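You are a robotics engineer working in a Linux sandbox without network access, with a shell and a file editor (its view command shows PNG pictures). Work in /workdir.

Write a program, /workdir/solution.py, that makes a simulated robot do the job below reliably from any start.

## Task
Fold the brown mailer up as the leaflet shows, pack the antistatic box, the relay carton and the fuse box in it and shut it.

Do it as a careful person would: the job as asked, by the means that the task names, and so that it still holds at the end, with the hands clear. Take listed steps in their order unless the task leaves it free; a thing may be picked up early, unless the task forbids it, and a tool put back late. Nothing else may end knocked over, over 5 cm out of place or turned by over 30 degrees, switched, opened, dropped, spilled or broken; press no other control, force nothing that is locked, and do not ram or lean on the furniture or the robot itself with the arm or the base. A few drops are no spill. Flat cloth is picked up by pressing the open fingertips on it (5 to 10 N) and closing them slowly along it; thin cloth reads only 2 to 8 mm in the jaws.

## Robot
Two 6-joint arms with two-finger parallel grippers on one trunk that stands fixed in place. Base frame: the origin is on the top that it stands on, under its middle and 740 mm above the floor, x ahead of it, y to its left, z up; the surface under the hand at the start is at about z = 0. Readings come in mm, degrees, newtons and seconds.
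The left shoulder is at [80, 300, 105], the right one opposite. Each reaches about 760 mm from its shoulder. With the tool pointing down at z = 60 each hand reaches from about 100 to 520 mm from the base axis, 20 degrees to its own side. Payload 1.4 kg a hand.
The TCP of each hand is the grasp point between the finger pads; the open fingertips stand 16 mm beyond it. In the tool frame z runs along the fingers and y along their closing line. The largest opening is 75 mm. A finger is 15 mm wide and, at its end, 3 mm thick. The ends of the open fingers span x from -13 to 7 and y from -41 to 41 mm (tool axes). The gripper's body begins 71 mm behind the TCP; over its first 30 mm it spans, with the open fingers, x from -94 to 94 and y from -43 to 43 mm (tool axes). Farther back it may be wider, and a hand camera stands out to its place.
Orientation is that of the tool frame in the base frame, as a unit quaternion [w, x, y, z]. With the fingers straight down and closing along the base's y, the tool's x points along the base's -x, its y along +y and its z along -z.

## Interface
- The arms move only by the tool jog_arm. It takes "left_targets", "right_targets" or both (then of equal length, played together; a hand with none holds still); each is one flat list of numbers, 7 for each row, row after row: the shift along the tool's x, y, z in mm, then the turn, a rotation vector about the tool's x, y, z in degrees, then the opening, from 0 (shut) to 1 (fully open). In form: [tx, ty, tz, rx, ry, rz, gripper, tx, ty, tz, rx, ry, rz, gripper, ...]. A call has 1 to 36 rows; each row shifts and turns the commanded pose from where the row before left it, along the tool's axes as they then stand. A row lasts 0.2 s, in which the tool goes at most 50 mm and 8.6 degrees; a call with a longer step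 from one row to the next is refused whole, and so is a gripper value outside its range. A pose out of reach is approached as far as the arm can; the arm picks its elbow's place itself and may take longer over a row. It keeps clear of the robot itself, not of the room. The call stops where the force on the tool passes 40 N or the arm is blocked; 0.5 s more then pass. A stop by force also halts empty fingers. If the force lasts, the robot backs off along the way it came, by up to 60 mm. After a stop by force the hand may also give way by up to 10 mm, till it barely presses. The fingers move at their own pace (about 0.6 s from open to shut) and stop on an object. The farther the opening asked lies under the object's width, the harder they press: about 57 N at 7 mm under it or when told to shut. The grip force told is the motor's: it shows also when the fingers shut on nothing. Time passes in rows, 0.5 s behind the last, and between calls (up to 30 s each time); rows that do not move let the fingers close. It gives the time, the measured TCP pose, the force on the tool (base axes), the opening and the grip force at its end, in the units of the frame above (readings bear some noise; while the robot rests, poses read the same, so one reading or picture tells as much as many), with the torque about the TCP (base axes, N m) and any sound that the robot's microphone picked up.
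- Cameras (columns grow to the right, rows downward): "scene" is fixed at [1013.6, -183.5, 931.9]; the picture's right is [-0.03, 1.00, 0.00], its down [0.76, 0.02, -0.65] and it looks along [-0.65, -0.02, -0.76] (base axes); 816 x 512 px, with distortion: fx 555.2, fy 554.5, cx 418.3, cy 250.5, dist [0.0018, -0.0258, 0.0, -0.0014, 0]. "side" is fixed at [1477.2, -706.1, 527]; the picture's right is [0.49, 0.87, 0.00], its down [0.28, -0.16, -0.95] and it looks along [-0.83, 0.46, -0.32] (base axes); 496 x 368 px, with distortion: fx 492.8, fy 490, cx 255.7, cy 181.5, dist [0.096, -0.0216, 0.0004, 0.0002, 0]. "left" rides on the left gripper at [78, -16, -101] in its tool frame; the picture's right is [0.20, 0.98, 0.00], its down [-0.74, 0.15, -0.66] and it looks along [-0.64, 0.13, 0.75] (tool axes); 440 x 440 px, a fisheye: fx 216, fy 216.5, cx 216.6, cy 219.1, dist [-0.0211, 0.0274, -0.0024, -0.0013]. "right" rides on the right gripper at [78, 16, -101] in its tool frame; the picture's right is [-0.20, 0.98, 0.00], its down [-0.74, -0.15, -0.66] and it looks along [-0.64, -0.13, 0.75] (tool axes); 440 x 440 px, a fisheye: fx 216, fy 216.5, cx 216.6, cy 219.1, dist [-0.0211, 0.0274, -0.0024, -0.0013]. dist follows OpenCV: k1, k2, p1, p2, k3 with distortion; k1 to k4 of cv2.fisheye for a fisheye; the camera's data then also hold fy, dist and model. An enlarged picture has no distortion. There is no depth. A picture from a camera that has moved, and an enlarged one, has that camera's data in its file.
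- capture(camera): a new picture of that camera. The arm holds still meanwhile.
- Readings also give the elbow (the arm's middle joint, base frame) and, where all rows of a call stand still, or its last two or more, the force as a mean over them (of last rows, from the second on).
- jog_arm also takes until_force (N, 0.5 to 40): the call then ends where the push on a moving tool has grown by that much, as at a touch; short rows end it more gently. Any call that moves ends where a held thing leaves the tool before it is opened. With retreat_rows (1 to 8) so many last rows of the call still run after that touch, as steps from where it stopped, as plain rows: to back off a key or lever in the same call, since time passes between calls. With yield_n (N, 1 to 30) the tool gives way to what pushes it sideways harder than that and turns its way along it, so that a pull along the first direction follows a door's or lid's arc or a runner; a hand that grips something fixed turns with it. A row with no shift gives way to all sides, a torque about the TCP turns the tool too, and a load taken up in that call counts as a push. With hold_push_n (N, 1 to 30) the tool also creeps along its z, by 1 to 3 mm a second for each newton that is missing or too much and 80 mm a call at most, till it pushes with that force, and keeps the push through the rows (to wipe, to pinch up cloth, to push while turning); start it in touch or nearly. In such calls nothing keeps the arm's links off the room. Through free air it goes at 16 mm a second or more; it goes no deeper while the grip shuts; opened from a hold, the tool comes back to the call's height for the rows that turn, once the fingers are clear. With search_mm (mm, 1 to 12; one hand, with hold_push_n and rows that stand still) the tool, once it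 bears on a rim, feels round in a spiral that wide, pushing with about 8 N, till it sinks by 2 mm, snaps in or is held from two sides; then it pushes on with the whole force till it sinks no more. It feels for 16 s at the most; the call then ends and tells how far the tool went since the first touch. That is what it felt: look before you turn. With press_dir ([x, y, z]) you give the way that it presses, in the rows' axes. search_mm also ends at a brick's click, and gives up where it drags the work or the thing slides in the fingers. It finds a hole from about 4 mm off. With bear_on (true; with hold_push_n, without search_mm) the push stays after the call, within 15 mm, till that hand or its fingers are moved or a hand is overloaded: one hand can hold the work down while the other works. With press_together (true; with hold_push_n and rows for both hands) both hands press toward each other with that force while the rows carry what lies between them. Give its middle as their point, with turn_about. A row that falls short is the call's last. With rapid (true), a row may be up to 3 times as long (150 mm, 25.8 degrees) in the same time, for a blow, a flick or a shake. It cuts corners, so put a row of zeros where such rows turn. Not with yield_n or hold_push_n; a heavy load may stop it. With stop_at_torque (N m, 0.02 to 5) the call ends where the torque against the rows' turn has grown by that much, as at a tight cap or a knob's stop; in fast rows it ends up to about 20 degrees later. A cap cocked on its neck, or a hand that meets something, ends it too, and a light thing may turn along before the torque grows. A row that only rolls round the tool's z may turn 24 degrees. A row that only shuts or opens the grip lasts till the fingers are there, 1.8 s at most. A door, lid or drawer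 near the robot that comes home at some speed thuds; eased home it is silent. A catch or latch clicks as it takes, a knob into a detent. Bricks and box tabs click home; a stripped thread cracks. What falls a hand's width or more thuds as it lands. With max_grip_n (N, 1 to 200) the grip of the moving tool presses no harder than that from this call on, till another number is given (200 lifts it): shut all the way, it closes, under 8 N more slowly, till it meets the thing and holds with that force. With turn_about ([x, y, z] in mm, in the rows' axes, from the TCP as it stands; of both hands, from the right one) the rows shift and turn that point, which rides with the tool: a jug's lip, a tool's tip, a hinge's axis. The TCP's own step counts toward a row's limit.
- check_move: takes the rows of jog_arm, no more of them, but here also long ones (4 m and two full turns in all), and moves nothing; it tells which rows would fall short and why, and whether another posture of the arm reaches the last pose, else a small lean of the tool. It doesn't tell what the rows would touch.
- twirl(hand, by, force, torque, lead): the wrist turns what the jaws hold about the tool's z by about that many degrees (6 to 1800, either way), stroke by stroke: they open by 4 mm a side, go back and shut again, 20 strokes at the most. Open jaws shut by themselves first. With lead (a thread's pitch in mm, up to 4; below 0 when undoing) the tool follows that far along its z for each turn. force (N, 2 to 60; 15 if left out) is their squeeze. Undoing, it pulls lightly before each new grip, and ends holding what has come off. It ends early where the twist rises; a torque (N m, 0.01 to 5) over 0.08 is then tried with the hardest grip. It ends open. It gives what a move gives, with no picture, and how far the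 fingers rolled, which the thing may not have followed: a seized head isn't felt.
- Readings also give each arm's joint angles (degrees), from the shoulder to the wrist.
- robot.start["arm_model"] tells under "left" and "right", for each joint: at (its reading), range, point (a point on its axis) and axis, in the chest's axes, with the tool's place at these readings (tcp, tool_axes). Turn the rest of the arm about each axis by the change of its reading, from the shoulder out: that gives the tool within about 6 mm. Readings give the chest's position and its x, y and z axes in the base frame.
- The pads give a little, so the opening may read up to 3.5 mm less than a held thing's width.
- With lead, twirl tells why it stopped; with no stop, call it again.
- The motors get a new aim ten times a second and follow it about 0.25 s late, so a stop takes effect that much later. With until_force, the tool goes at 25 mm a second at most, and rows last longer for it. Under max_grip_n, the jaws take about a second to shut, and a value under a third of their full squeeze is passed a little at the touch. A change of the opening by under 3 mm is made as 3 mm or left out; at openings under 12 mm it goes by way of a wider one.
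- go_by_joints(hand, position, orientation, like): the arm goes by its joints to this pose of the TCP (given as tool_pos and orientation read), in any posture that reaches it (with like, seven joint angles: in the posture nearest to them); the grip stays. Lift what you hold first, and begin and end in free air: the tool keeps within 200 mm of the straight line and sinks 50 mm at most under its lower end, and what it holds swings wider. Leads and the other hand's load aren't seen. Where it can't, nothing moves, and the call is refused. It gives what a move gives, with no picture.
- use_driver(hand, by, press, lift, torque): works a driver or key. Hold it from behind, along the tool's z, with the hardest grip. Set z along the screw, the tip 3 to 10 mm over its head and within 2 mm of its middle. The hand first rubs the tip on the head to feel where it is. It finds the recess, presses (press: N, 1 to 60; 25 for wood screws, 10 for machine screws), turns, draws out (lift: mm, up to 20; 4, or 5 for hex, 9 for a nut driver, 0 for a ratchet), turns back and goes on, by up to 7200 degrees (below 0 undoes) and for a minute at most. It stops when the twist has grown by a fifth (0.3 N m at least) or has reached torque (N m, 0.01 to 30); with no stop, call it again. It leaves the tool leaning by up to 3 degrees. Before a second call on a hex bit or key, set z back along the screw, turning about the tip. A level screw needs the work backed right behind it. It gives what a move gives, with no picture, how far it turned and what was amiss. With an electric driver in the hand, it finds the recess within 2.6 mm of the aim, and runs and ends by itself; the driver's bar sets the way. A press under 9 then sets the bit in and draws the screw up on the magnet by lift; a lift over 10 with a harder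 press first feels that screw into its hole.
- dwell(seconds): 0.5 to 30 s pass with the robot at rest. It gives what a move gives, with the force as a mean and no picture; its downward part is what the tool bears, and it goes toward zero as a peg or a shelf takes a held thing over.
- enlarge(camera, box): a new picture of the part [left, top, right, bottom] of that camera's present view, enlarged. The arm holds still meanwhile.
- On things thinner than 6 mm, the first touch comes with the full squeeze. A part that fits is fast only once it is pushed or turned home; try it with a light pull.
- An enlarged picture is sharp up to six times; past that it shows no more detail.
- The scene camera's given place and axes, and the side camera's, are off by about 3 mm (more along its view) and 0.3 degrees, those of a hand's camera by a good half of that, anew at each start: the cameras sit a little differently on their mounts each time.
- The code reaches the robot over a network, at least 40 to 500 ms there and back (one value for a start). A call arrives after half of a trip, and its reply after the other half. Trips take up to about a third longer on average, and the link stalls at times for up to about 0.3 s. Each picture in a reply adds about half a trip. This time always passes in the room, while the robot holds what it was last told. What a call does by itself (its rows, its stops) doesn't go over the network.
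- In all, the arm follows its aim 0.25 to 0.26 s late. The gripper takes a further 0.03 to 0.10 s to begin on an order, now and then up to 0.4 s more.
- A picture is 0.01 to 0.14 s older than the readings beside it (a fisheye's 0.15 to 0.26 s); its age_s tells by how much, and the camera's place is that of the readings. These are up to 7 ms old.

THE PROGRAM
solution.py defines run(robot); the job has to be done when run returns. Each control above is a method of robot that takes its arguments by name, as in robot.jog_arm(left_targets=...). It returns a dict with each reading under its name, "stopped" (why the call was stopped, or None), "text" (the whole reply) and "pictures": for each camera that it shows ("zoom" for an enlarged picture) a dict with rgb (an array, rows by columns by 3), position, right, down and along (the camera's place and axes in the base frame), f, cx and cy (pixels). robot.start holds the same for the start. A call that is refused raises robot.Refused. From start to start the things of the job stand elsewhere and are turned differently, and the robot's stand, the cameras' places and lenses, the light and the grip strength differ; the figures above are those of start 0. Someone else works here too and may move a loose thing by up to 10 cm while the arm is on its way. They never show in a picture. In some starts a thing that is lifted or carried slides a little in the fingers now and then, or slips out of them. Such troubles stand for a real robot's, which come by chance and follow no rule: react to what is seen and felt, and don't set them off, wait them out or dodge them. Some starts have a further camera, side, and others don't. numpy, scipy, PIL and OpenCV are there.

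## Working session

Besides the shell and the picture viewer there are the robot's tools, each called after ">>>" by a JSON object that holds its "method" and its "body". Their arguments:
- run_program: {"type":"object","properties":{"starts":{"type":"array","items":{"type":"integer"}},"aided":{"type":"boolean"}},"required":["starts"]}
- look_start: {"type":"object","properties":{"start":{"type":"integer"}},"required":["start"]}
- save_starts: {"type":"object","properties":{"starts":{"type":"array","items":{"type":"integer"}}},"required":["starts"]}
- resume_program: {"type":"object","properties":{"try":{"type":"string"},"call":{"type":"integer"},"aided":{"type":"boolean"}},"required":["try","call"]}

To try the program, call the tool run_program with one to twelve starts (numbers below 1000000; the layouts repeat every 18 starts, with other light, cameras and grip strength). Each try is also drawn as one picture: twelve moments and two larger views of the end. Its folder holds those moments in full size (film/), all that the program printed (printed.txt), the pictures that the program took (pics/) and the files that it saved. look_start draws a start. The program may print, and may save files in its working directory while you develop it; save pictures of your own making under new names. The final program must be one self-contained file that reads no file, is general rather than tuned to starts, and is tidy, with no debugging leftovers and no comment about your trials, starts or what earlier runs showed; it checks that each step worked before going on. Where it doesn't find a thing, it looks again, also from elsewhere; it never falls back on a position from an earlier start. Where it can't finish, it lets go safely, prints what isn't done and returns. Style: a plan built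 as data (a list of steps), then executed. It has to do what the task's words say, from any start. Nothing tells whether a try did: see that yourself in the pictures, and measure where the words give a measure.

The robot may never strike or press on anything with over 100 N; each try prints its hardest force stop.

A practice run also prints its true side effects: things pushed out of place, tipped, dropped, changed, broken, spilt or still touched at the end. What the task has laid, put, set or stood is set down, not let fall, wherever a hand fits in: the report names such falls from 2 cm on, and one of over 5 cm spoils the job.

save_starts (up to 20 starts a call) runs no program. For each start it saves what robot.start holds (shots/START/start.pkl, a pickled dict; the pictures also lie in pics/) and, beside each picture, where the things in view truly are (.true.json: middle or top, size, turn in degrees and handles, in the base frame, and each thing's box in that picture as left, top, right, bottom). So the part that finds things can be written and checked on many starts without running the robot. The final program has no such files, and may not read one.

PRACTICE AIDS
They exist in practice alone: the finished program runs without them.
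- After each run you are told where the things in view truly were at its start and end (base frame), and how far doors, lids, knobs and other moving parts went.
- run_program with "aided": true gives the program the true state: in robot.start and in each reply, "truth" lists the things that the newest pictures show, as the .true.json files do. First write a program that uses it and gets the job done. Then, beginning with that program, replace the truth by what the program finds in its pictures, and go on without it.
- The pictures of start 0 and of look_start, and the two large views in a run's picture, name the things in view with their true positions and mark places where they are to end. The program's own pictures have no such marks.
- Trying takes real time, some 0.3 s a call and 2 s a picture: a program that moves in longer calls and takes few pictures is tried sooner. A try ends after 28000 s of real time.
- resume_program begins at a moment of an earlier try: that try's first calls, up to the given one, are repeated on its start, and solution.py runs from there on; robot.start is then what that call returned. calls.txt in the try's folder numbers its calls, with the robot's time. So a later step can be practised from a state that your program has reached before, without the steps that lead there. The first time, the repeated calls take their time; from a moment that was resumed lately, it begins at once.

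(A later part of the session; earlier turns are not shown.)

```bash
cd /workdir; for s in 32 33 35; do echo == $s; awk '/^#12/{p=1}p' runs/066_start$s/out.txt | cut -c1-200 | awk '/^ look/{n++} n<2{print} n==2{print; exit}' ; done
```

```text
== 32
#12 stand a side panel up c276 t=475
   . in c282 r(237,-7,11) e(19,-1,-10) o0.0 g40 N20/11 I-=16 (1.1,0.9,0.3)
   . raise 18 c283 r(232,-7,35) e(5,-1,-4) o0.0 g41 N19/2 O-=6 t-=5 I-=21 (1.1,0.9,0.3)
   . raise 28 c284 r(219,-7,58) e(2,-1,-0) o0.0 g41 N19/3 O-=14 t-=8 I-=25 (1.1,0.9,0.3)
   . raise 40 c285 r(201,-7,76) e(0,-1,-1) o0.0 g41 N20/3 O-=22 t-=10 I-=30 (1.1,0.9,0.3)
   . raise 55 c286 r(175,-8,95) e(0,-2,1) o0.0 g41 N18/5 O-=36 t-=12 I-=33 (1.1,0.9,0.3)
   . raise 75 c287 r(136,-8,112) e(-1,-2,4) o0.0 g41 N20/7 O-=56 t-=12 I-=33 (1.1,0.9,0.3)
   . raise 95 c288 r(96,-7,116) e(-3,-1,5) o0.0 g40 N19/3 O-=79 t-=10 I-=30 (1.1,0.9,0.3)
 look18 0.81 t=505 M=(365,34,91) moved(0.9,-0.2,0.1) err(-0.2,-1.1,-0.2) O-=35[35] I-=17[15]
#13 roll a side wall over and lock it c296 t=505
   . wall pinch c302 l(65,-74,45) e(-0,1,2) o2.6 g53 N1/1 F=78 (-0.8,1.1,0.2)
   . wall held c303 l(66,-62,43) e(1,2,-1) o2.6 g53 N15/1 F=92 (0.2,1.1,0.2)
   . again c305 r(106,-7,70) e(5,-1,-1) o31.6 g0 F113.5,-6.2,55.7/98.9,-6.9,83.7 N16/6 F=92 FE-=90 O-=90 t-=12 I-=25 (0.2,1.1,0.2)
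   . over 81 c306 r(105,-7,68) e(1,-1,-1) o31.9 g0 F115.7,-7.0,55.9/94.0,-7.2,79.2 N16/6 F=92 FE-=90 O-=90 t-=31 I-=29 (0.2,1.1,0.2)
   . over 76 c307 r(104,-7,64) e(1,-1,-1) o32.0 g1 F116.1,-7.4,53.8/91.3,-7.6,74.2 N16/9 F=92 FE-=90 O-=90 t-=50 I-=29 (0.2,1.1,0.2)
   . over 69 c308 r(104,-8,62) e(1,-2,2) o32.1 g2 F117.5,-7.7,52.6/91.0,-7.7,70.7 N16/7 F=92 FE-=90 O-=90 t-=61 I-=32 (0.2,1.1,0.2)
   . over 58 c309 r(105,-7,62) e(-1,-1,12) o32.1 g1 F118.9,-7.4,54.1/90.7,-7.6,69.4 N15/12 F=92 FE-=90 O-=90 t-=64 I-=30 (0.2,1.1,0.2)
   . over 45 c310 r(105,-7,65) e(5,-1,24) o31.7 g0 F120.2,-7.1,60.6/89.8,-7.4,69.2 N14/18 F=92 FE-=90 O-=90 t-=66 I-=29 (0.2,1.1,0.2)
   . over 76 c312 r(102,-8,60) e(1,-2,-4) o32.0 g1 F114.6,-7.5,50.2/89.8,-7.5,70.4 N15/7 F=92 FE-=90 O-=90 t-=65 I-=28 (0.2,1.1,0.2)
   . over 69 c313 r(104,-7,61) e(2,-1,1) o32.2 g2 F117.2,-7.2,51.6/90.6,-7.4,69.7 N15/10 F=92 FE-=90 O-=90 t-=66 I-=28 (0.2,1.1,0.2)
   . over 58 c314 r(104,-7,61) e(-1,-1,11) o32.2 g2 F118.5,-7.4,53.5/90.2,-7.4,68.9 N15/14 F=92 FE-=90 O-=90 t-=66 I-=28 (0.2,1.1,0.2)
   . over 45 c315 r(105,-7,65) e(5,-1,24) o31.7 g0 F120.1,-7.1,61.0/89.6,-7.4,69.4 N15/20 F=92 FE-=90 O-=90 t-=67 I-=28 (0.2,1.1,0.2)
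   . over 76 c317 r(103,-8,60) e(2,-2,-5) o32.1 g2 F115.9,-7.8,49.8/91.0,-7.7,70.1 N15/8 F=92 FE-=90 O-=89 t-=70 I-=24 (0.2,1.1,0.2)
   . over 69 c318 r(105,-8,60) e(1,-2,1) o32.2 g2 F118.2,-7.9,51.4/91.5,-7.7,69.3 N15/9 F=92 FE-=90 O-=89 t-=70 I-=24 (0.2,1.1,0.2)
   . over 58 c319 r(106,-7,59) e(-0,-1,9) o32.3 g3 F119.9,-7.4,51.3/91.4,-7.4,66.6 N17/11 F=91 FE-=90 O-=90 t-=73 I-=33 (0.2,1.1,0.2)
   . over 45 c320 r(101,-7,37) e(0,-1,-4) o32.0 g1 F116.8,-6.5,33.0/85.7,-6.6,40.5 N15/3 F=91 FE-=90 O-=89 t-=73 I-=82 (0.2,1.1,0.2)
   . in c321 r(94,-8,18) e(-16,-2,-2) o31.8 g1 F109.6,-7.6,18.8/77.9,-7.8,17.2 N15/10 F=91 FE-=90 O-=89 t-=73 I-=86 (0.2,1.1,0.2)
   . shut c323 r(104,-9,20) e(-2,-3,-6) o8.3 g50 N17/5 F=91 FE-=90 O-=90 t-=61 I-=118 (1.2,1.1,1.2)
   . down c325 r(105,-9,14) e(-1,-3,2) o8.8 g18 N16/24 F=91 FE-=90 O-=90 t-=63 I-=117 (1.2,1.1,1.2)
   . top c332 r(104,-7,70) e(0,-1,-1) o0.0 g41 N16/18 F=91 FE-=89 O-=85 t-=59 I-=67 (1.2,1.1,1.2)
   . top c333 r(105,-6,68) e(1,0,-3) o0.0 g40 N15/26 F=91 FE-=89 O-=84 t-=64 I-=60 (1.2,1.1,1.2)
 look19 0.73 t=578 M=(366,34,91) moved(-0.0,-0.4,0.6) err(-0.2,-1.5,-0.7) F=85[85] B=84[84] O-=51[51] t-=24[41] I-=75[67]
== 33
#12 stand a side panel up c339 t=659
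   . in c347 r(217,-9,20) e(-0,-3,-0) o0.0 g44 N17/2 O-=6 t-=5 I-=21 (-0.3,1.4,-0.1)
   . raise 18 c348 r(209,-9,32) e(-1,-3,-1) o0.0 g44 N18/1 O-=10 t-=6 I-=23 (-0.3,1.4,-0.1)
   . raise 28 c349 r(205,-9,48) e(2,-3,-2) o0.0 g44 N17/1 O-=17 t-=7 I-=24 (-0.3,1.4,-0.1)
   . raise 40 c350 r(191,-9,66) e(1,-3,-2) o0.0 g44 N17/5 O-=29 t-=7 I-=24 (-0.3,1.4,-0.1)
   . raise 55 c351 r(171,-9,82) e(2,-3,-5) o0.0 g44 N17/4 O-=43 t-=7 I-=23 (-0.3,1.4,-0.1)
   . raise 75 c352 r(137,-9,100) e(1,-3,-3) o0.0 g44 N17/3 O-=64 t-=7 I-=23 (-0.3,1.4,-0.1)
   . raise 95 c353 r(100,-10,105) e(0,-4,-1) o0.0 g43 N16/6 FE-=88 O-=85 t-=6 I-=23 (-0.3,1.4,-0.1)
 look20 0.79 t=698 M=(374,37,90) moved(0.5,0.2,-0.0) err(0.8,-1.2,0.0) O-=39[39] I-=18[15]
#13 roll a side wall over and lock it c361 t=698
   . wall pinch c370 l(65,-74,44) e(0,2,1) o2.3 g57 N1/1 F=77 (0.2,3.2,-0.0)
   . wall held c371 l(66,-61,40) e(1,3,-4) o2.3 g57 N14/1 F=92 (0.2,3.2,-0.0)
   . again c373 r(107,-9,70) e(5,-3,-1) o32.2 g0 F114.0,-8.8,55.9/99.1,-9.3,84.5 N14/6 F=92 O-=90 t-=11 BE-=90 I-=23 (0.2,3.2,-0.0)
   . over 81 c374 r(107,-9,69) e(2,-3,1) o32.4 g1 F117.8,-9.4,57.1/95.8,-9.4,80.9 N14/6 F=92 O-=90 t-=22 BE-=90 I-=30 (0.2,3.2,-0.0)
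   . over 76 c375 r(106,-10,67) e(2,-4,2) o32.6 g2 F118.8,-10.0,56.6/94.0,-9.7,77.7 N14/8 F=92 O-=90 t-=32 BE-=90 I-=30 (0.2,3.2,-0.0)
   . over 69 c376 r(105,-10,63) e(-2,-4,4) o32.8 g2 F118.4,-9.9,53.7/91.5,-9.8,72.4 N14/8 F=92 O-=90 t-=53 BE-=91 I-=31 (0.2,3.2,-0.0)
   . over 58 c377 r(105,-10,60) e(-1,-4,10) o32.6 g2 F119.4,-10.3,52.6/90.8,-10.1,68.3 N13/13 F=92 O-=90 t-=65 BE-=91 I-=30 (0.2,3.2,-0.0)
   . over 45 c378 r(105,-10,64) e(4,-4,24) o32.2 g0 F120.5,-10.0,59.9/89.5,-10.1,68.7 N14/17 F=92 O-=90 t-=66 BE-=91 I-=30 (0.2,3.2,-0.0)
   . over 76 c380 r(103,-10,62) e(2,-4,-3) o32.6 g2 F116.1,-10.3,51.5/90.8,-10.1,72.1 N14/6 F=92 O-=90 t-=61 BE-=90 I-=24 (0.2,3.2,-0.0)
   . over 69 c381 r(104,-10,60) e(1,-4,1) o32.8 g2 F117.7,-10.2,51.1/90.7,-10.0,69.6 N14/8 F=92 O-=90 t-=65 BE-=90 I-=29 (0.2,3.2,-0.0)
   . over 58 c382 r(105,-10,61) e(-1,-4,11) o32.8 g2 F119.0,-9.8,53.3/90.2,-9.7,68.9 N13/13 F=92 O-=90 t-=66 BE-=90 I-=28 (0.2,3.2,-0.0)
   . over 45 c383 r(105,-10,64) e(5,-4,23) o32.2 g0 F120.5,-9.9,59.5/89.5,-10.0,68.3 N13/16 F=92 O-=90 t-=67 BE-=90 I-=28 (0.2,3.2,-0.0)
   . over 76 c385 r(103,-10,60) e(2,-4,-5) o32.6 g1 F115.4,-9.9,49.4/90.0,-9.8,69.9 N13/7 F=92 O-=90 t-=68 BE-=90 I-=26 (0.2,3.2,-0.0)
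   . over 69 c386 r(104,-10,60) e(2,-4,1) o32.8 g3 F117.8,-9.8,50.9/90.5,-9.7,69.2 N13/10 F=92 O-=90 t-=68 BE-=90 I-=26 (0.2,3.2,-0.0)
   . over 58 c387 r(106,-10,60) e(1,-4,10) o32.8 g3 F120.2,-10.3,52.7/91.3,-10.2,68.2 N13/14 F=92 O-=90 t-=68 BE-=90 I-=26 (0.2,3.2,-0.0)
   . over 45 c388 r(105,-10,64) e(4,-4,24) o32.4 g0 F120.9,-9.6,60.1/89.7,-9.7,68.8 N13/15 F=92 O-=90 t-=69 BE-=90 I-=26 (0.2,3.2,-0.0)
roll a side wall over and lock it: the inner wall doesn't go down
 look21 0.83 t=771 M=(373,37,90) moved(0.5,1.4,-0.1) err(-0.8,-1.8,-0.1) F=93[92] B=84[84] O-=52[51] t-=18[39] I-=37[16]
== 35
#12 stand a side panel up c283 t=478
   . in c291 r(235,-9,14) e(17,-3,-7) o0.0 g40 N20/10 I-=19 (0.8,0.9,0.1)
   . raise 18 c292 r(232,-7,35) e(6,-1,-3) o0.0 g40 N20/2 O-=6 t-=4 I-=20 (0.8,0.9,0.1)
   . raise 28 c293 r(221,-8,60) e(3,-2,1) o0.0 g40 N19/2 O-=14 t-=7 I-=25 (0.8,0.9,0.1)
   . raise 40 c294 r(205,-9,80) e(3,-3,1) o0.0 g40 N18/3 O-=23 t-=9 I-=28 (0.8,0.9,0.1)
   . raise 55 c295 r(180,-8,98) e(2,-2,-1) o0.0 g40 N19/4 O-=37 t-=9 I-=28 (0.8,0.9,0.1)
   . raise 75 c296 r(140,-8,116) e(1,-2,3) o0.0 g40 N19/5 O-=57 t-=10 I-=30 (0.8,0.9,0.1)
   . raise 95 c297 r(99,-8,118) e(1,-2,3) o0.0 g40 N18/2 FE-=86 O-=77 t-=10 I-=29 (0.8,0.9,0.1)
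 look18 0.84 t=511 M=(363,34,90) moved(1.2,-0.2,0.1) err(0.5,-1.1,-0.1) O-=34[35] I-=17[15]
#13 roll a side wall over and lock it c305 t=511
   . wall pinch c314 l(64,-76,44) e(-1,-1,1) o2.7 g52 N1/1  (-1.5,0.1,0.1)
   . wall held c315 l(65,-64,42) e(0,0,-2) o2.7 g52 N15/0 F=92 FE-=88 (-0.5,0.1,0.1)
   . again c317 r(107,-7,72) e(6,-1,1) o32.1 g0 F114.4,-6.7,57.4/99.5,-7.3,85.8 N14/5 F=92 FE-=90 O-=90 t-=10 I-=24 (-0.5,0.1,0.1)
   . over 81 c318 r(107,-7,70) e(2,-1,2) o32.5 g1 F117.6,-7.2,57.9/95.7,-7.2,82.0 N15/7 F=92 FE-=90 O-=90 t-=21 I-=31 (-0.5,0.1,0.1)
   . over 76 c319 r(105,-7,67) e(0,-1,2) o32.7 g2 F117.1,-7.2,56.5/92.1,-7.2,77.6 N15/7 F=92 FE-=90 O-=90 t-=41 I-=31 (-0.5,0.1,0.1)
   . over 69 c320 r(104,-7,61) e(-1,-1,2) o32.9 g2 F117.1,-7.2,51.9/90.0,-7.1,70.6 N14/8 F=92 FE-=90 O-=90 t-=64 I-=31 BE-=92 (-0.5,0.1,0.1)
   . over 58 c321 r(104,-7,62) e(-0,-1,12) o32.7 g2 F118.7,-7.0,54.6/89.9,-7.0,70.2 N15/12 F=92 FE-=90 O-=90 t-=65 I-=30 BE-=92 (-0.5,0.1,0.1)
   . over 45 c322 r(104,-7,66) e(5,-1,25) o32.3 g0 F120.0,-6.6,61.6/88.9,-6.7,70.4 N14/17 F=92 FE-=90 O-=90 t-=66 I-=30 BE-=92 (-0.5,0.1,0.1)
   . over 76 c324 r(105,-8,61) e(3,-2,-4) o32.7 g2 F117.8,-7.8,50.4/92.6,-7.9,71.2 N14/7 F=92 FE-=90 O-=88 t-=70 I-=25 (-0.5,0.1,0.1)
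   . over 69 c325 r(105,-7,61) e(0,-1,2) o32.9 g2 F119.0,-7.0,51.9/91.9,-6.8,70.6 N14/7 F=92 FE-=90 O-=88 t-=70 I-=25 (-0.5,0.1,0.1)
   . over 58 c326 r(106,-7,56) e(-1,-1,6) o32.9 g3 F120.4,-7.0,48.7/91.4,-6.9,64.3 N13/11 F=91 FE-=90 O-=89 t-=76 I-=43 (-0.5,0.1,0.1)
   . over 45 c327 r(100,-8,30) e(-1,-2,-11) o32.7 g1 F115.9,-8.2,26.3/84.1,-8.0,33.9 N15/6 F=91 FE-=90 O-=89 t-=76 I-=80 (-0.5,0.1,0.1)
   . in c328 r(94,-11,19) e(-15,-5,-1) o32.1 g0 F110.3,-10.6,19.8/78.2,-10.5,18.3 N14/5 F=91 FE-=90 O-=89 t-=74 I-=85 (-0.5,0.1,0.1)
   . shut c330 r(105,-12,21) e(-1,-6,-5) o8.4 g49 N15/7 F=91 FE-=90 O-=90 t-=62 I-=117 (-0.5,0.1,1.1)
   . down c332 r(105,-12,14) e(-1,-6,2) o8.9 g14 N15/19 F=91 FE-=90 O-=90 t-=64 I-=116 (-0.5,0.1,1.1)
   . top c338 r(107,-7,71) e(2,-1,0) o0.0 g40 N14/21 F=91 FE-=89 O-=83 t-=64 I-=55 (-0.5,0.1,1.1)
   . top c339 r(107,-6,68) e(3,0,-3) o0.0 g40 N15/27 F=91 FE-=89 O-=83 t-=68 I-=50 (-0.5,0.1,1.1)
 look19 0.83 t=581 M=(364,31,91) moved(-2.4,-0.4,0.6) err(0.0,-1.5,-0.4) F=87[86] B=84[84] O-=52[51] I-=62[66]
```

```bash
cd /workdir; ls runs | tail -30; cat dev/tap.py; for s in 24 19; do echo == $s; grep -n "^#" runs/065_start$s/out.txt | head -40; done
```

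```text
062_start1
062_start12
062_start13
062_start5
063_start13
064_start5
065_start18
065_start19
065_start20
065_start21
065_start22
065_start23
065_start24
065_start25
065_start26
065_start27
065_start28
065_start29
066_start30
066_start31
066_start32
066_start33
066_start34
066_start35
066_start36
066_start37
066_start38
066_start39
066_start40
066_start41
"""harness: logs, truth comparison, dataset, resume"""
import sys,pickle,glob,os,traceback,time; sys.path[:0]=['/workdir/src']
from plan import *
np.set_printoptions(suppress=True,precision=1,linewidth=200)
NAMES={'back wall':'back','front wall':'front','lid':'lid','tuck flap':'tuck'}
for w,k in(('right','+'),('left','-')):
    for a,b in(('back ear','back ear'),('front ear','front ear'),('inner wall','inner'),('outer wall','outer'),('wall top','top'),('lid wing','wing')): NAMES[f'{w} {a}']=b+k
short=lambda n:''.join(w[0] for w in n.rstrip('+-').split()).upper().replace('T','T' if n=='tuck' else 't')+(n[-1] if n[-1] in'+-' else '')
f0=lambda v:','.join(f'{x:.0f}' for x in v)
class Tap:
    def __init__(s,robot): s.robot,s.start,s.Refused,s.calls,s.A,s.P,s.t,s.fresh=robot,robot.start,robot.Refused,0,{},{},0,set(); s.see(robot.start)
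    def __getstate__(s): return {k:v for k,v in s.__dict__.items() if k not in('robot','Refused')}
    def __setstate__(s,d): s.__dict__.update(d)
    def see(s,r):
        t=r.get('truth') or []; s.t=r.get('t',s.t)
        for x in t['things'] if isinstance(t,dict) else t:
            n=NAMES.get(x['name'][13:])
            if n and 'now' in x: s.A[n]=x['now']; s.fresh.add(n)
            elif 'centre' in x and 'yaw' in x: s.P[x['name']]=(*x['centre'],x['yaw'],x.get('tilt',0)); s.fresh.add(x['name'])
    def __getattr__(s,name):
        if name.startswith('_') or name=='robot': raise AttributeError(name)
        def call(**kw):
            s.calls+=1
            try: r=getattr(s.robot,name)(**kw)
            except s.Refused as e: print('  REFUSED',name,str(e)[:150]); raise
            s.see(r); s.W={h:r.get(h+'_wrist_force',s.__dict__.get('W',{}).get(h)) for h in HANDS}
            if name=='jog_arm':
                extra=[l for l in r['text'].split('\n') if not l.startswith(('t:','left_','right_','chest','truth','stops so far','hardest press')) and 'joints allow' not in l]
                if extra: print(f'  NOTE c{s.calls}',' / '.join(extra)[:170])
            return r
        return call
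def _slim(v):
    d={k:x for k,x in v.__dict__.items() if k not in('log','tint','maps')}; d['lens']={k:x for k,x in v.lens.items() if k!='rgb'}; return d
View.__getstate__=_slim
def pack_view(v):
    L=dict(v.lens); L['rgb']=cv2.imencode('.png',L['rgb'])[1]; return dict(camera=v.camera,lens=L,T=v.T,table=v.table,posture=getattr(v,'posture',None))
class Lab(Job):
    aid=True; D=np.eye(4); step=''; n=0; detail=''; probe=False; share=''
    def truth(s):
        b=s.rig.robot.P.get('brown mailer'); return None if b is None else s.D@place(b[0],b[1],b[3])
    def off(s,T,U): D=inv(T)@U; return f'({D[0,3]:.1f},{D[1,3]:.1f},{heading(D):.1f})'
    def save(s,kind,views,**kw):
        tap=s.rig.robot; s.n+=1
        pickle.dump(dict(kind=kind,step=s.step,views=[pack_view(v) for v in views],M=s.M,angles=dict(s.angles),true=s.truth(),A=dict(tap.A),P=dict(tap.P),fresh=set(tap.fresh),D=s.D,table=s.table,
            q={h:(a.q,a.offset,a.opening) for h,a in s.rig.arm.items()},model=tap.start['arm_model'],**kw),open(f'{"probe" if kind=="probe" else "look"}{s.n:02d}.pkl','wb'))
    def calibrate(s,stations):
        V=Job.calibrate(s,stations); E=s.eyes; s.D=np.eye(4); T=s.truth()
        print(' calib',len(E.sightings),'sightings',''.join(v.camera[:2]+' ' for v,*_ in E.sightings),'rms',np.sqrt((E.misfit**2).mean()).round(2),'L',E.errors['left'][6:],'R',E.errors['right'][6:],'M-true',T is not None and s.off(T,s.M))
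        s.save('calib',V)
        if T is not None: s.D=s.M@inv(T)
        return V
    def spot(s,item,views,z=0,near=None):
        r=Job.spot(s,item,views,z,near); b=s.rig.robot.P.get(item.name)
        if near is not None: s.save('spot',views,item=item.name,T=item.T,found=r)
        if r and b: U=s.D@place(b[0],b[1],b[3]); U=U@place(0,0,180*(abs(heading(inv(U)@item.T))>90)); print('  spot',item.name[:5],views[0].camera,len(views),f0(b),s.off(U,item.T))
        else: print('  spot',item.name[:5],r,item.T is not None and f0([*item.T[:2,3],heading(item.T)]))
        return r
    def measure(s,views,expected):
        tap=s.rig.robot; s.save('look',views,expected=expected); T=s.truth(); was=s.M
        ok=True
        if s.aid: s.M=T; s.angles.update(tap.A)
        else: ok=Job.measure(s,views,expected)
        show=[c for c in PANELS if c in expected or (c in tap.fresh and abs(tap.A.get(c,0)-s.angles[c])>6 and not(c[-1] in'+-' and is_rolled(s.angles,c[-1]) and 'wing' not in c))]
        print(f' look{s.n} {s.share} t={tap.t:.0f} M=({f0([*s.M[:2,3],heading(s.M)])}) moved{s.off(was,s.M)}',*([] if s.aid or T is None else ['err'+s.off(T,s.M)]),*[f'{short(c)}={s.angles[c]:.0f}'+(f'[{tap.A[c]:.0f}]' if c in tap.A and not s.aid else '') for c in show],
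              *([f'tilt {tap.P["brown mailer"][4]}'] if T is not None and tap.P['brown mailer'][4] else []))
        tap.fresh.clear(); return ok
    def note(s,tag,*hands):
        tap=s.rig.robot
        if tag.startswith('share'): s.share=tag[6:]; return
        if s.probe and hands and not tag.startswith(('press','top','shut','pry')): h=hands[0]; tap.fresh.clear(); s.save('probe',[s.eyes.capture(h.name)],tag=tag,bend=h.arm.bend,goal=h.arm.goal,command=h.arm.command)
        o=f'   . {tag} c{tap.calls}'
        for h in hands:
            a=h.arm; p=h.tip(); o+=f' {h.name[0]}({f0(p)}) e({f0(p-apply(h.local(a.fk(a.goal)),TIP))}) o{a.opening:.1f} g{a.squeeze:.0f}'
            if a.opening>20: o+=' F'+'/'.join(','.join(f'{x:.1f}' for x in h.tip(finger(k,a.opening-3))) for k in(1,-1))
        if s.detail and tag.startswith(s.detail): tap.enlarge(camera=h.name,box=[140,160,300,260])
        o+=' N'+'/'.join(f'{np.linalg.norm(tap.W[h]):.0f}' for h in HANDS)
        T=s.truth(); o+=' '+' '.join(f'{short(c)}={v:.0f}' for c,v in tap.A.items() if abs(v-s.angles[c])>3)
        print(o,s.off(s.M,T) if T is not None else '')
def find_state(pattern,t):
    """the saved state, among runs matching the pattern, whose last call ended at time t"""
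    for d in sorted(glob.glob(f'/workdir/runs/{pattern}_start*'),reverse=True):
        if not os.path.exists(d+'/calls.txt') or not os.path.exists(d+'/out.txt'): continue
        T={l.split()[0]:l.split()[1] for l in open(d+'/calls.txt') if len(l.split())>2}
        for l in open(d+'/out.txt'):
            if l.startswith(('#','END')):
                c=l.split()[-2][1:]
                if c in T and abs(float(T[c])-t)<0.06:
                    f=f"{d}/step{int(l.split()[0][1:]):02d}.pkl" if l[0]=='#' else sorted(glob.glob(d+'/step*.pkl'))[-1]
                    print('resumed',f[14:]); return pickle.load(open(f,'rb'))
def go(robot,aid=True,last=99,resume=None,first=0,after=None,probe=False):
    sys.stdout=open('out.txt','w',buffering=1)
    try:
        if resume:
            j=find_state(resume,robot.start['t']); tap=j.rig.robot; tap.robot,tap.Refused=robot,robot.Refused; first=j.next
            for it in j.items: it.__class__=Item
        else:
            j=Lab(Tap(robot)); tap=j.rig.robot; j.step='survey'; j.aid=aid
            carry_out(j,Step('survey',j.survey,done=lambda:j.near is not None,look=False))
        j.aid=aid; j.probe=probe
        for i,st in list(enumerate(make_plan(j)))[first:last+1]:
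            j.next=i; j.step=st.name; pickle.dump(j,open(f'step{i:02d}.pkl','wb')); print(f'#{i} {st.name} c{tap.calls} t={tap.t:.0f}')
            carry_out(j,st)
        j.next=last+1; pickle.dump(j,open(f'step{last+1:02d}.pkl','wb')); print(f'END c{tap.calls} t={tap.t:.0f}')
        if after: after(j)
    except Failed as e: print('FAILED',e)
    except Exception: print(traceback.format_exc()[-900:])
== 24
5:#0 set the things aside c15 t=14
9:#1 slide the blank in front of the robot c61 t=106
18:#2 measure it there c83 t=145
20:#3 pry up a lid wing c105 t=169
26:#4 raise the back wall c119 t=212
42:#5 draw the mailer near c150 t=285
46:#6 pry up the front wall c160 t=310
57:#7 raise the front wall c188 t=374
68:#8 push the mailer out c215 t=427
73:#9 fold a back ear in c227 t=453
79:#10 fold a front ear in c248 t=491
85:#11 pry up a side panel c267 t=527
91:#12 roll a side wall over and lock it c282 t=556
111:#13 fold a back ear in c323 t=628
117:#14 fold a front ear in c342 t=665
123:#15 pry up a side panel c363 t=703
129:#16 roll a side wall over and lock it c377 t=732
148:#17 pack the antistatic box c421 t=804
152:#18 pack the relay carton c453 t=855
156:#19 pack the fuse box c485 t=910
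160:#20 crease the tuck flap c515 t=958
168:#21 crease a lid wing c537 t=1002
178:#22 crease a lid wing c563 t=1058
188:#23 shut the lid c590 t=1116
== 19
5:#0 set the things aside c15 t=15
9:#1 slide the blank in front of the robot c65 t=115
17:#2 measure it there c87 t=155
19:#3 pry up a lid wing c109 t=179
25:#4 raise the back wall c123 t=220
41:#5 draw the mailer near c154 t=294
49:#6 pry up the front wall c175 t=339
55:#7 raise the front wall c187 t=368
68:#8 push the mailer out c213 t=419
73:#9 fold a back ear in c225 t=445
79:#10 fold a front ear in c246 t=483
85:#11 pry up a side panel c264 t=517
91:#12 roll a side wall over and lock it c277 t=544
143:#13 fold a back ear in c420 t=787
149:#14 fold a front ear in c441 t=827
155:#15 pry up a side panel c462 t=865
161:#16 roll a side wall over and lock it c477 t=892
```

```bash
cd /workdir; sed -n '91,110p;129,147p' runs/065_start24/out.txt | cut -c1-200; echo; sed -n '91,142p;161,190p' runs/065_start19/out.txt | cut -c1-200
```

```text
#12 roll a side wall over and lock it c282 t=556
   . in c288 r(220,-8,21) e(2,-2,-0) o0.0 g40 I-=19 O-=6 t-=5 (1.1,2.2,-0.3)
   . raise 18 c289 r(213,-7,34) e(0,-1,0) o0.0 g41 I-=21 O-=11 t-=6 (1.1,2.2,-0.3)
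   . raise 28 c290 r(204,-8,51) e(1,-2,1) o0.0 g40 I-=22 O-=19 t-=8 (1.1,2.2,-0.3)
   . raise 40 c291 r(191,-9,69) e(1,-3,1) o0.0 g40 I-=22 O-=30 t-=8 (1.1,2.2,-0.3)
   . raise 55 c292 r(172,-7,85) e(3,-1,-2) o0.0 g40 I-=21 O-=44 t-=7 (1.1,2.2,-0.3)
   . raise 75 c293 r(138,-7,103) e(2,-1,0) o0.0 g40 FE-=85 I-=21 O-=65 t-=7 (1.1,2.2,-0.3)
   . raise 95 c294 r(99,-7,107) e(-0,-1,1) o0.0 g40 FE-=89 I-=20 O-=86 t-=7 (1.1,2.2,-0.3)
   . again c297 r(107,-7,71) e(6,-1,0) o31.9 g0 F114.4,-6.9,57.1/99.5,-7.3,85.3 FE-=104 I-=19 O-=92 t-=9 BE-=104 (1.1,2.2,-0.3)
   . over 81 c298 r(107,-8,71) e(2,-2,2) o32.1 g1 F117.8,-8.1,58.7/96.1,-8.1,82.3 FE-=106 I-=26 O-=92 t-=15 BE-=107 (1.1,2.2,-0.3)
   . over 76 c299 r(108,-9,70) e(3,-3,5) o32.3 g1 F119.9,-8.7,59.3/95.1,-8.5,80.1 FE-=106 I-=28 O-=92 t-=21 BE-=107 (1.1,2.2,-0.3)
   . over 69 c300 r(106,-9,66) e(-2,-3,7) o32.4 g3 F118.9,-9.0,56.9/92.3,-8.7,75.5 FE-=101 I-=28 O-=92 t-=40 BE-=102 (1.1,2.2,-0.3)
   . over 58 c301 r(105,-9,58) e(-2,-3,8) o32.4 g2 F119.0,-8.9,49.9/90.5,-8.7,65.2 FE-=94 I-=32 O-=91 t-=76 BE-=94 (1.1,2.2,-0.3)
   . over 45 c302 r(96,-7,35) e(-4,-1,-6) o32.2 g1 F111.9,-7.5,30.9/80.7,-7.3,38.8 FE-=90 I-=55 O-=88 t-=89 BE-=90 (1.1,2.2,-0.3)
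   . in c303 r(94,-9,20) e(-13,-3,0) o32.3 g2 F109.9,-9.0,20.7/77.6,-9.0,19.0 FE-=90 I-=65 O-=89 t-=92 BE-=90 (1.1,2.2,-0.3)
   . shut c305 r(105,-11,22) e(-1,-5,-4) o8.4 g48 FE-=90 I-=116 O-=90 B=85 t-=64 BE-=90 (1.0,1.2,-0.3)
   . down c307 r(105,-11,16) e(-0,-5,4) o9.0 g16 FE-=90 I-=104 O-=90 B=85 t-=76 BE-=90 (1.0,1.2,-0.3)
  NOTE c314 heard: click, click
   . top c314 r(106,-7,67) e(1,-1,-4) o0.0 g40 F=88 FE-=90 I-=99 O-=90 B=88 t-=80 BE-=90 (1.0,1.2,-0.3)
 look18 0.85 t=628 M=(367,37,92) moved(0.4,-0.4,0.2) err(-0.6,-1.7,0.5) O-=90[90] t-=68[80] I-=82[99] FE-=90[90] BE-=90[90]
#16 roll a side wall over and lock it c377 t=732
   . in c386 l(214,-4,22) e(-4,2,1) o0.0 g40 O+=7 t+=5 I+=22 (0.8,1.9,-0.3)
   . raise 18 c387 l(207,-4,34) e(-3,2,1) o0.0 g40 O+=10 t+=7 I+=24 (0.8,1.9,-0.3)
   . raise 28 c388 l(201,-4,50) e(-2,2,0) o0.0 g40 O+=20 t+=7 I+=24 (0.8,1.9,-0.3)
   . raise 40 c389 l(189,-6,68) e(-1,0,0) o0.0 g40 O+=30 t+=8 I+=24 (0.8,1.9,-0.3)
   . raise 55 c390 l(168,-7,87) e(-1,-1,0) o0.0 g40 FE+=84 O+=45 t+=8 I+=24 (0.8,1.9,-0.3)
   . raise 75 c391 l(134,-5,104) e(-2,1,1) o0.0 g40 FE+=87 O+=66 t+=7 I+=23 (0.8,1.9,-0.3)
   . raise 95 c392 l(99,-6,108) e(-0,0,2) o0.0 g40 FE+=89 O+=85 t+=7 I+=23 (0.8,1.9,-0.3)
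   . again c395 l(105,-6,71) e(3,0,-0) o31.8 g0 F112.2,-5.4,56.6/97.3,-6.1,84.7 FE+=90 O+=90 t+=13 I+=26 BE+=90 (0.8,1.9,-0.3)
   . over 81 c396 l(103,-7,68) e(0,-1,-0) o32.0 g0 F113.9,-6.9,56.4/91.9,-6.9,79.7 FE+=90 O+=90 t+=34 I+=29 BE+=90 (0.8,1.9,-0.3)
   . over 76 c397 l(101,-7,62) e(1,-1,-3) o32.1 g1 F113.5,-7.3,51.9/88.7,-7.2,72.2 FE+=90 O+=90 t+=59 I+=29 BE+=90 (0.8,1.9,-0.3)
   . over 69 c398 l(101,-7,53) e(-0,-1,-6) o32.3 g2 F114.4,-6.8,44.6/87.4,-6.6,62.3 FE+=90 O+=90 t+=88 I+=29 BE+=90 (0.8,1.9,-0.3)
   . over 58 c399 l(99,-5,45) e(-3,1,-5) o32.4 g1 F113.3,-5.4,37.7/84.4,-5.2,52.2 FE+=90 O+=90 t+=99 I+=36 BE+=90 (0.8,1.9,-0.3)
   . over 45 c400 l(92,-5,36) e(-3,1,-5) o32.3 g2 F107.3,-5.1,31.8/76.0,-4.9,39.5 FE+=90 O+=90 t+=99 I+=42 BE+=90 (0.8,1.9,-0.3)
   . in c401 l(92,-5,20) e(-11,1,-0) o32.4 g2 F107.7,-5.4,20.7/75.4,-5.5,18.5 FE+=90 O+=90 t+=99 I+=58 BE+=90 (0.8,1.9,-0.3)
   . shut c403 l(101,-8,23) e(-4,-2,-3) o8.4 g44 FE+=90 O+=90 t+=64 I+=116 BE+=90 (-1.3,1.0,-1.3)
  NOTE c405 heard: click, click
   . down c405 l(102,-8,16) e(-4,-2,4) o9.1 g17 FE+=90 O+=90 t+=81 I+=100 BE+=90 (-1.3,1.0,-1.3)
 look22 0.77 t=804 M=(368,39,91) moved(-2.0,-0.1,-0.6) err(-0.7,-1.2,0.7) O+=91[90] t+=52[81] I+=123[99] FE+=90[90] BE+=90[90]

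#12 roll a side wall over and lock it c277 t=544
   . in c282 r(240,-7,10) e(22,-1,-11) o0.0 g40 I-=14 (-0.2,1.4,0.3)
   . raise 18 c283 r(235,-7,35) e(5,-1,-4) o0.0 g40 O-=7 t-=4 I-=18 (-0.2,1.4,0.3)
   . raise 28 c284 r(222,-7,60) e(1,-1,0) o0.0 g40 O-=15 t-=8 I-=23 (-0.2,1.4,0.3)
   . raise 40 c285 r(204,-7,79) e(1,-1,-0) o0.0 g40 O-=25 t-=10 I-=25 (-0.2,1.4,0.3)
   . raise 55 c286 r(178,-7,98) e(1,-1,-0) o0.0 g40 O-=40 t-=10 I-=26 (-0.2,1.4,0.3)
   . raise 75 c287 r(138,-6,113) e(-1,-0,1) o0.0 g40 O-=63 t-=9 I-=24 (-0.2,1.4,0.3)
   . raise 95 c288 r(98,-6,114) e(-1,0,3) o0.0 g40 FE-=88 O-=85 t-=8 I-=22 (-0.2,1.4,0.3)
   . again c291 r(106,-6,70) e(4,0,-1) o31.9 g0 F113.0,-5.3,55.6/98.0,-5.8,83.8 FE-=101 O-=94 t-=9 I-=19 BE-=127 (-0.2,1.4,0.3)
   . over 81 c292 r(105,-6,70) e(1,0,1) o32.2 g0 F115.4,-5.7,57.8/93.6,-5.9,81.6 FE-=107 O-=96 t-=16 I-=25 BE-=147 (-0.2,1.4,0.3)
   . over 76 c293 r(103,-6,68) e(1,-0,3) o32.3 g2 F115.6,-6.0,57.7/91.0,-6.1,78.6 FE-=108 O-=96 t-=30 I-=26 BE-=147 (-0.2,1.4,0.3)
   . over 69 c294 r(103,-6,67) e(-0,-0,8) o32.4 g2 F116.3,-6.3,57.5/89.8,-6.3,76.2 FE-=108 O-=96 t-=40 I-=26 BE-=147 (-0.2,1.4,0.3)
   . over 58 c295 r(103,-6,67) e(-2,-0,17) o32.3 g2 F116.8,-6.1,59.4/88.8,-6.1,75.4 FE-=110 O-=96 t-=41 I-=29 BE-=149 (-0.2,1.4,0.3)
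   . over 45 c296 r(103,-6,71) e(5,0,30) o31.9 g0 F118.7,-5.8,66.8/88.0,-6.0,75.7 FE-=111 O-=96 t-=42 I-=31 BE-=150 (-0.2,1.4,0.3)
   . over 76 c298 r(104,-6,66) e(2,-0,2) o32.3 g2 F116.8,-6.4,55.9/92.0,-6.3,76.6 FE-=103 O-=93 t-=46 I-=24 BE-=120 (-0.2,1.4,0.3)
   . over 69 c299 r(106,-6,67) e(1,-0,7) o32.5 g2 F118.9,-6.3,57.3/92.2,-6.3,75.9 FE-=103 O-=94 t-=46 I-=25 BE-=124 (-0.2,1.4,0.3)
   . over 58 c300 r(105,-6,67) e(-1,-0,17) o32.5 g2 F119.6,-6.5,59.3/91.2,-6.5,75.1 FE-=105 O-=94 t-=45 I-=29 BE-=135 (-0.2,1.4,0.3)
   . over 45 c301 r(106,-6,71) e(5,-0,30) o32.0 g0 F121.2,-6.0,66.7/90.4,-6.2,75.4 FE-=105 O-=94 t-=44 I-=34 BE-=137 (-0.2,1.4,0.3)
   . over 76 c303 r(106,-6,66) e(2,-0,1) o32.5 g2 F118.2,-6.2,55.5/93.2,-6.4,76.3 FE-=100 O-=92 t-=48 I-=24 BE-=106 (-0.2,1.4,0.3)
   . over 69 c304 r(107,-7,66) e(1,-1,7) o32.5 g2 F120.5,-6.6,56.8/93.8,-6.6,75.3 FE-=101 O-=92 t-=50 I-=26 BE-=106 (-0.2,1.4,0.3)
   . over 58 c305 r(107,-6,66) e(-1,-0,16) o32.6 g3 F121.4,-6.4,58.5/93.0,-6.4,74.5 FE-=102 O-=93 t-=49 I-=30 BE-=114 (-0.2,1.4,0.3)
   . over 45 c306 r(107,-6,70) e(4,0,29) o32.2 g0 F122.1,-5.8,65.1/91.2,-5.9,74.1 FE-=104 O-=94 t-=49 I-=35 BE-=128 (-0.2,0.4,0.3)
roll a side wall over and lock it: the inner wall doesn't go down
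 look18 0.86 t=614 M=(354,61,94) moved(31.2,11.1,3.8) err(0.2,-1.0,-0.5) O-=54[54] t-=13[26] I-=30[16] FE-=80[83] BE-=84[89]
  NOTE c325 stopped in row 5 (left hand): the force on the tool passed its limit at 44 N (the readings are from after the stop); the commanded pose is now the measured one
roll a side wall over and lock it: the arm stopped: stopped in row 5 (left hand): the force on the tool passed its limit at 44 N (the readings are from after the stop); the commanded pose is now the m
 look19 0.86 t=643 M=(357,60,94) moved(-1.6,-2.7,-0.1) err(-0.2,-1.8,0.4) O-=54[53] t-=8[26] I-=35[16] FE-=79[83] BE-=72[89]
   . back ear 110 c346 r(83,28,72) e(-12,2,33) o0.0 g36 F=85 FE-=134 O-=92 t-=75 I-=21 BE-=103 (0.1,0.9,-0.4)
   . back ear 170 c347 r(49,53,64) e(-12,-4,29) o0.0 g36 F=86 FE-=120 O-=92 t-=69 BE-=102 (0.1,0.9,-0.4)
 look20 0.82 t=678 M=(357,60,94) moved(0.2,-0.4,-0.0) err(0.0,-1.3,0.3) t-=17[43] I-=43[16] BE-=80[84]
   . again c365 r(101,-5,71) e(-0,1,1) o32.5 g0 F108.8,-5.0,57.0/93.6,-5.0,85.8 FE-=89 O-=89 t-=43 I-=16 BE-=89 (-0.0,1.3,-0.3)
   . over 81 c366 r(97,-5,64) e(-2,1,-5) o32.6 g1 F108.3,-5.1,51.7/85.9,-4.9,75.4 FE-=90 O-=90 t-=63 I-=25 BE-=90 (-0.0,1.3,-0.3)
   . over 76 c367 r(95,-6,59) e(1,0,-6) o32.2 g2 F107.8,-5.6,48.9/82.7,-5.7,69.1 FE-=90 O-=90 t-=72 I-=32 BE-=90 (-0.0,1.3,-0.3)
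   . over 69 c368 r(97,-6,55) e(2,0,-4) o32.0 g1 F110.5,-5.9,46.0/83.6,-5.9,63.4 FE-=90 O-=90 t-=82 I-=35 BE-=90 (-0.0,1.3,-0.3)
   . over 58 c369 r(98,-7,38) e(0,-1,-12) o32.0 g1 F112.4,-6.5,31.2/83.6,-6.5,45.0 FE-=90 O-=90 t-=89 I-=57 BE-=90 (-0.0,1.3,-0.3)
   . over 45 c370 r(93,-6,31) e(-0,0,-10) o32.0 g1 F108.6,-5.8,27.3/77.5,-5.7,34.6 FE-=90 O-=90 t-=90 I-=59 BE-=90 (-0.0,1.3,-0.3)
   . in c371 r(93,-7,17) e(-11,-1,-3) o32.2 g1 F108.8,-6.8,18.4/76.6,-6.7,16.2 FE-=90 O-=90 t-=93 I-=66 BE-=90 (-0.0,1.3,-0.3)
  NOTE c372 stopped in row 1 (left hand): the force on the tool passed its limit at 40 N (the readings are from after the stop); the commanded pose is now the measured one
roll a side wall over and lock it: the arm stopped: stopped in row 1 (left hand): the force on the tool passed its limit at 40 N (the readings are from after the stop); the commanded pose is now the m
 look21 0.87 t=724 M=(372,64,88) moved(2.9,-15.2,-5.5) err(0.2,-1.3,-0.2) O-=55[54] t-=50[48] I-=61[64] FE-=76[84] BE-=78[87]
   . again c393 r(102,-6,67) e(1,-0,-4) o32.2 g0 F109.7,-6.4,53.0/94.1,-6.2,81.2 FE-=89 O-=88 I-=64 BE-=89 (-0.2,1.3,0.2)
   . over 81 c394 r(101,-6,54) e(1,0,-15) o32.2 g1 F112.2,-5.7,42.4/89.0,-5.4,64.7 FE-=89 O-=85 t-=57 I-=68 BE-=90 (-0.2,1.3,0.2)
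   . over 76 c395 r(101,-6,45) e(3,-0,-20) o32.2 g0 F113.6,-6.3,35.0/87.6,-6.1,54.1 FE-=89 O-=87 t-=61 I-=82 BE-=90 (-0.2,1.3,0.2)
   . over 69 c396 r(104,-6,41) e(4,-0,-18) o32.4 g1 F117.5,-6.3,32.8/89.6,-6.0,49.3 FE-=89 O-=88 t-=65 I-=86 BE-=90 (-0.2,1.3,0.2)
   . over 58 c397 r(106,-8,33) e(1,-2,-17) o32.4 g2 F120.3,-8.2,26.4/90.8,-7.9,39.8 FE-=89 O-=89 t-=72 I-=88 BE-=89 (-0.2,1.3,0.2)
   . over 45 c398 r(104,-6,19) e(4,-0,-21) o32.2 g1 F120.3,-6.2,16.4/88.6,-6.1,22.4 FE-=89 O-=89 t-=74 I-=92 BE-=90 (-0.2,1.3,0.2)
   . in c399 r(96,-11,14) e(-14,-5,-6) o32.2 g0 F111.9,-11.1,14.7/79.8,-11.5,12.6 FE-=89 O-=89 t-=70 I-=92 BE-=90 (-0.2,1.3,0.2)
   . shut c401 r(105,-13,15) e(-0,-7,-11) o8.5 g47 FE-=90 O-=90 t-=64 I-=116 BE-=90 (0.9,0.3,1.2)
   . down c403 r(106,-15,10) e(1,-9,-2) o9.0 g13 FE-=90 O-=90 t-=72 I-=108 BE-=90 (0.9,0.3,1.2)
  NOTE c411 heard: click, click
   . top c411 r(107,-8,71) e(1,-2,0) o0.0 g40 FE-=90 O-=90 t-=80 I-=99 BE-=90 (0.9,0.3,1.2)
 look22 0.85 t=787 M=(373,65,89) moved(0.6,-0.9,0.6) err(-0.3,-1.2,-0.6) O-=90[90] t-=73[80] I-=116[99] FE-=90[90] BE-=90[90]
#16 roll a side wall over and lock it c477 t=892
   . slide [140   0   3] [-105  -25   71] [ 0.2 -4.2  0. ] [-3.4 -1.3  0. ] z [np.float64(2.0), np.float64(71.0)] c480  (-28.4,6.6,1.5)
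   . slide [140   0   3] [-105  -25   71] [ 0.2 -3.8  0. ] [-3.2 -1.2  0. ] z [np.float64(2.0), np.float64(71.0)] c481  (-28.4,6.6,1.5)
   . slide [140   0   3] [-105  -25   71] [ 1.  -0.3  0. ] [-2.1  1.8  0. ] z [np.float64(2.0), np.float64(71.0)] c482 FE+=83 (-31.4,7.6,1.5)
 look26 0.83 t=913 M=(367,37,91) moved(1.2,-1.4,0.6) err(-0.8,-0.9,0.0)
   . in c498 l(236,-7,16) e(19,-1,-4) o0.0 g40 I+=20 (0.8,0.9,-0.0)
   . raise 18 c499 l(231,-5,38) e(4,1,-1) o0.0 g40 O+=8 I+=20 (0.8,0.9,-0.0)
   . raise 28 c500 l(219,-8,60) e(1,-2,1) o0.0 g39 O+=15 t+=8 I+=25 (0.8,0.9,-0.0)
   . raise 40 c501 l(203,-8,77) e(2,-2,-1) o0.0 g39 O+=23 t+=10 I+=28 (0.8,0.9,-0.0)
   . raise 55 c502 l(177,-7,97) e(1,-1,1) o0.0 g40 FE+=83 O+=39 t+=11 I+=30 (0.8,0.9,-0.0)
   . raise 75 c503 l(138,-6,113) e(-0,-0,3) o0.0 g40 FE+=86 O+=60 t+=10 I+=28 (0.8,0.9,-0.0)
   . raise 95 c504 l(98,-6,116) e(-1,0,4) o0.0 g39 FE+=89 O+=81 t+=9 I+=27 (0.8,0.9,-0.0)
   . again c507 l(108,-5,71) e(6,1,0) o31.9 g0 F115.2,-5.1,56.8/100.3,-5.5,85.0 FE+=90 O+=90 t+=11 I+=24 BE+=90 (0.8,0.9,-0.0)
   . over 81 c508 l(106,-5,69) e(1,1,1) o32.2 g1 F117.1,-5.3,57.3/95.5,-5.3,81.1 FE+=90 O+=90 t+=25 I+=30 BE+=90 (0.8,0.9,-0.0)
   . over 76 c509 l(104,-5,64) e(0,1,-0) o32.3 g2 F116.3,-5.3,53.7/91.8,-5.2,74.8 FE+=90 O+=90 t+=49 I+=30 BE+=90 (0.8,0.9,-0.0)
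   . over 69 c510 l(105,-5,55) e(1,1,-5) o32.3 g2 F118.3,-5.3,45.6/91.4,-5.0,63.6 FE+=90 O+=90 t+=87 I+=28 BE+=90 (0.8,0.9,-0.0)
   . over 58 c511 l(103,-5,46) e(-3,1,-4) o32.4 g3 F117.0,-5.1,38.9/88.2,-4.9,53.9 FE+=90 O+=89 t+=98 I+=36 BE+=90 (0.8,0.9,-0.0)
   . over 45 c512 l(95,-5,35) e(-3,1,-6) o32.2 g1 F110.9,-5.3,30.5/79.8,-5.2,38.8 FE+=90 O+=89 t+=98 I+=45 BE+=90 (0.8,0.9,-0.0)
   . in c513 l(95,-6,17) e(-11,0,-2) o32.2 g1 F110.7,-5.9,18.2/78.5,-5.8,16.7 FE+=90 O+=89 t+=98 I+=59 BE+=90 (0.8,0.9,-0.0)
   . shut c515 l(106,-6,18) e(0,0,-8) o8.4 g48 FE+=90 O+=90 t+=66 I+=114 BE+=90 (-0.2,1.0,-0.0)
  NOTE c517 heard: click, click
   . down c517 l(107,-7,14) e(1,-1,2) o9.1 g14 FE+=90 O+=90 t+=81 I+=100 BE+=90 (-0.2,1.0,-0.0)
 look27 0.81 t=984 M=(368,38,90) moved(0.3,-1.1,-0.1) err(0.5,-2.0,-0.1) L=-27[-20] O+=90[90] t+=62[80] I+=56[99] FE+=74[90] BE+=90[90]
   . again c539 l(101,-5,70) e(-0,1,-1) o32.3 g0 F108.5,-4.6,55.3/93.3,-4.8,83.8 FE+=90 t+=80 I+=99 L=-24 (-0.5,2.0,0.1)
   . over 81 c540 l(99,-4,53) e(1,2,-16) o32.3 g0 F110.7,-3.6,41.2/87.7,-3.5,63.9 FE+=90 t+=80 I+=99 L=-24 (-0.5,2.0,0.1)
   . over 76 c541 l(102,-4,47) e(6,2,-18) o32.4 g0 F115.1,-4.2,37.0/89.1,-4.0,56.3 FE+=90 t+=80 I+=99 L=-24 (-0.5,2.0,0.1)
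   . over 69 c542 l(106,-5,45) e(4,1,-15) o32.6 g2 F119.5,-5.5,36.0/91.7,-5.2,53.1 FE+=90 t+=80 I+=99 L=-24 (-0.5,2.0,0.1)
   . over 58 c543 l(106,-5,40) e(-0,1,-10) o32.8 g2 F120.6,-5.3,32.9/91.2,-4.9,47.3 FE+=90 t+=80 I+=99 L=-24 (-0.5,2.0,0.1)
   . over 45 c544 l(107,-4,24) e(6,2,-16) o32.3 g0 F123.1,-3.8,21.2/91.4,-3.6,27.6 FE+=90 t+=81 I+=99 L=-24 (-0.5,2.0,0.1)
   . in c545 l(98,-7,17) e(-11,-1,-3) o32.2 g0 F114.2,-7.5,18.0/82.1,-7.4,15.8 FE+=90 t+=81 I+=99 L=-24 (-0.5,2.0,0.1)
```

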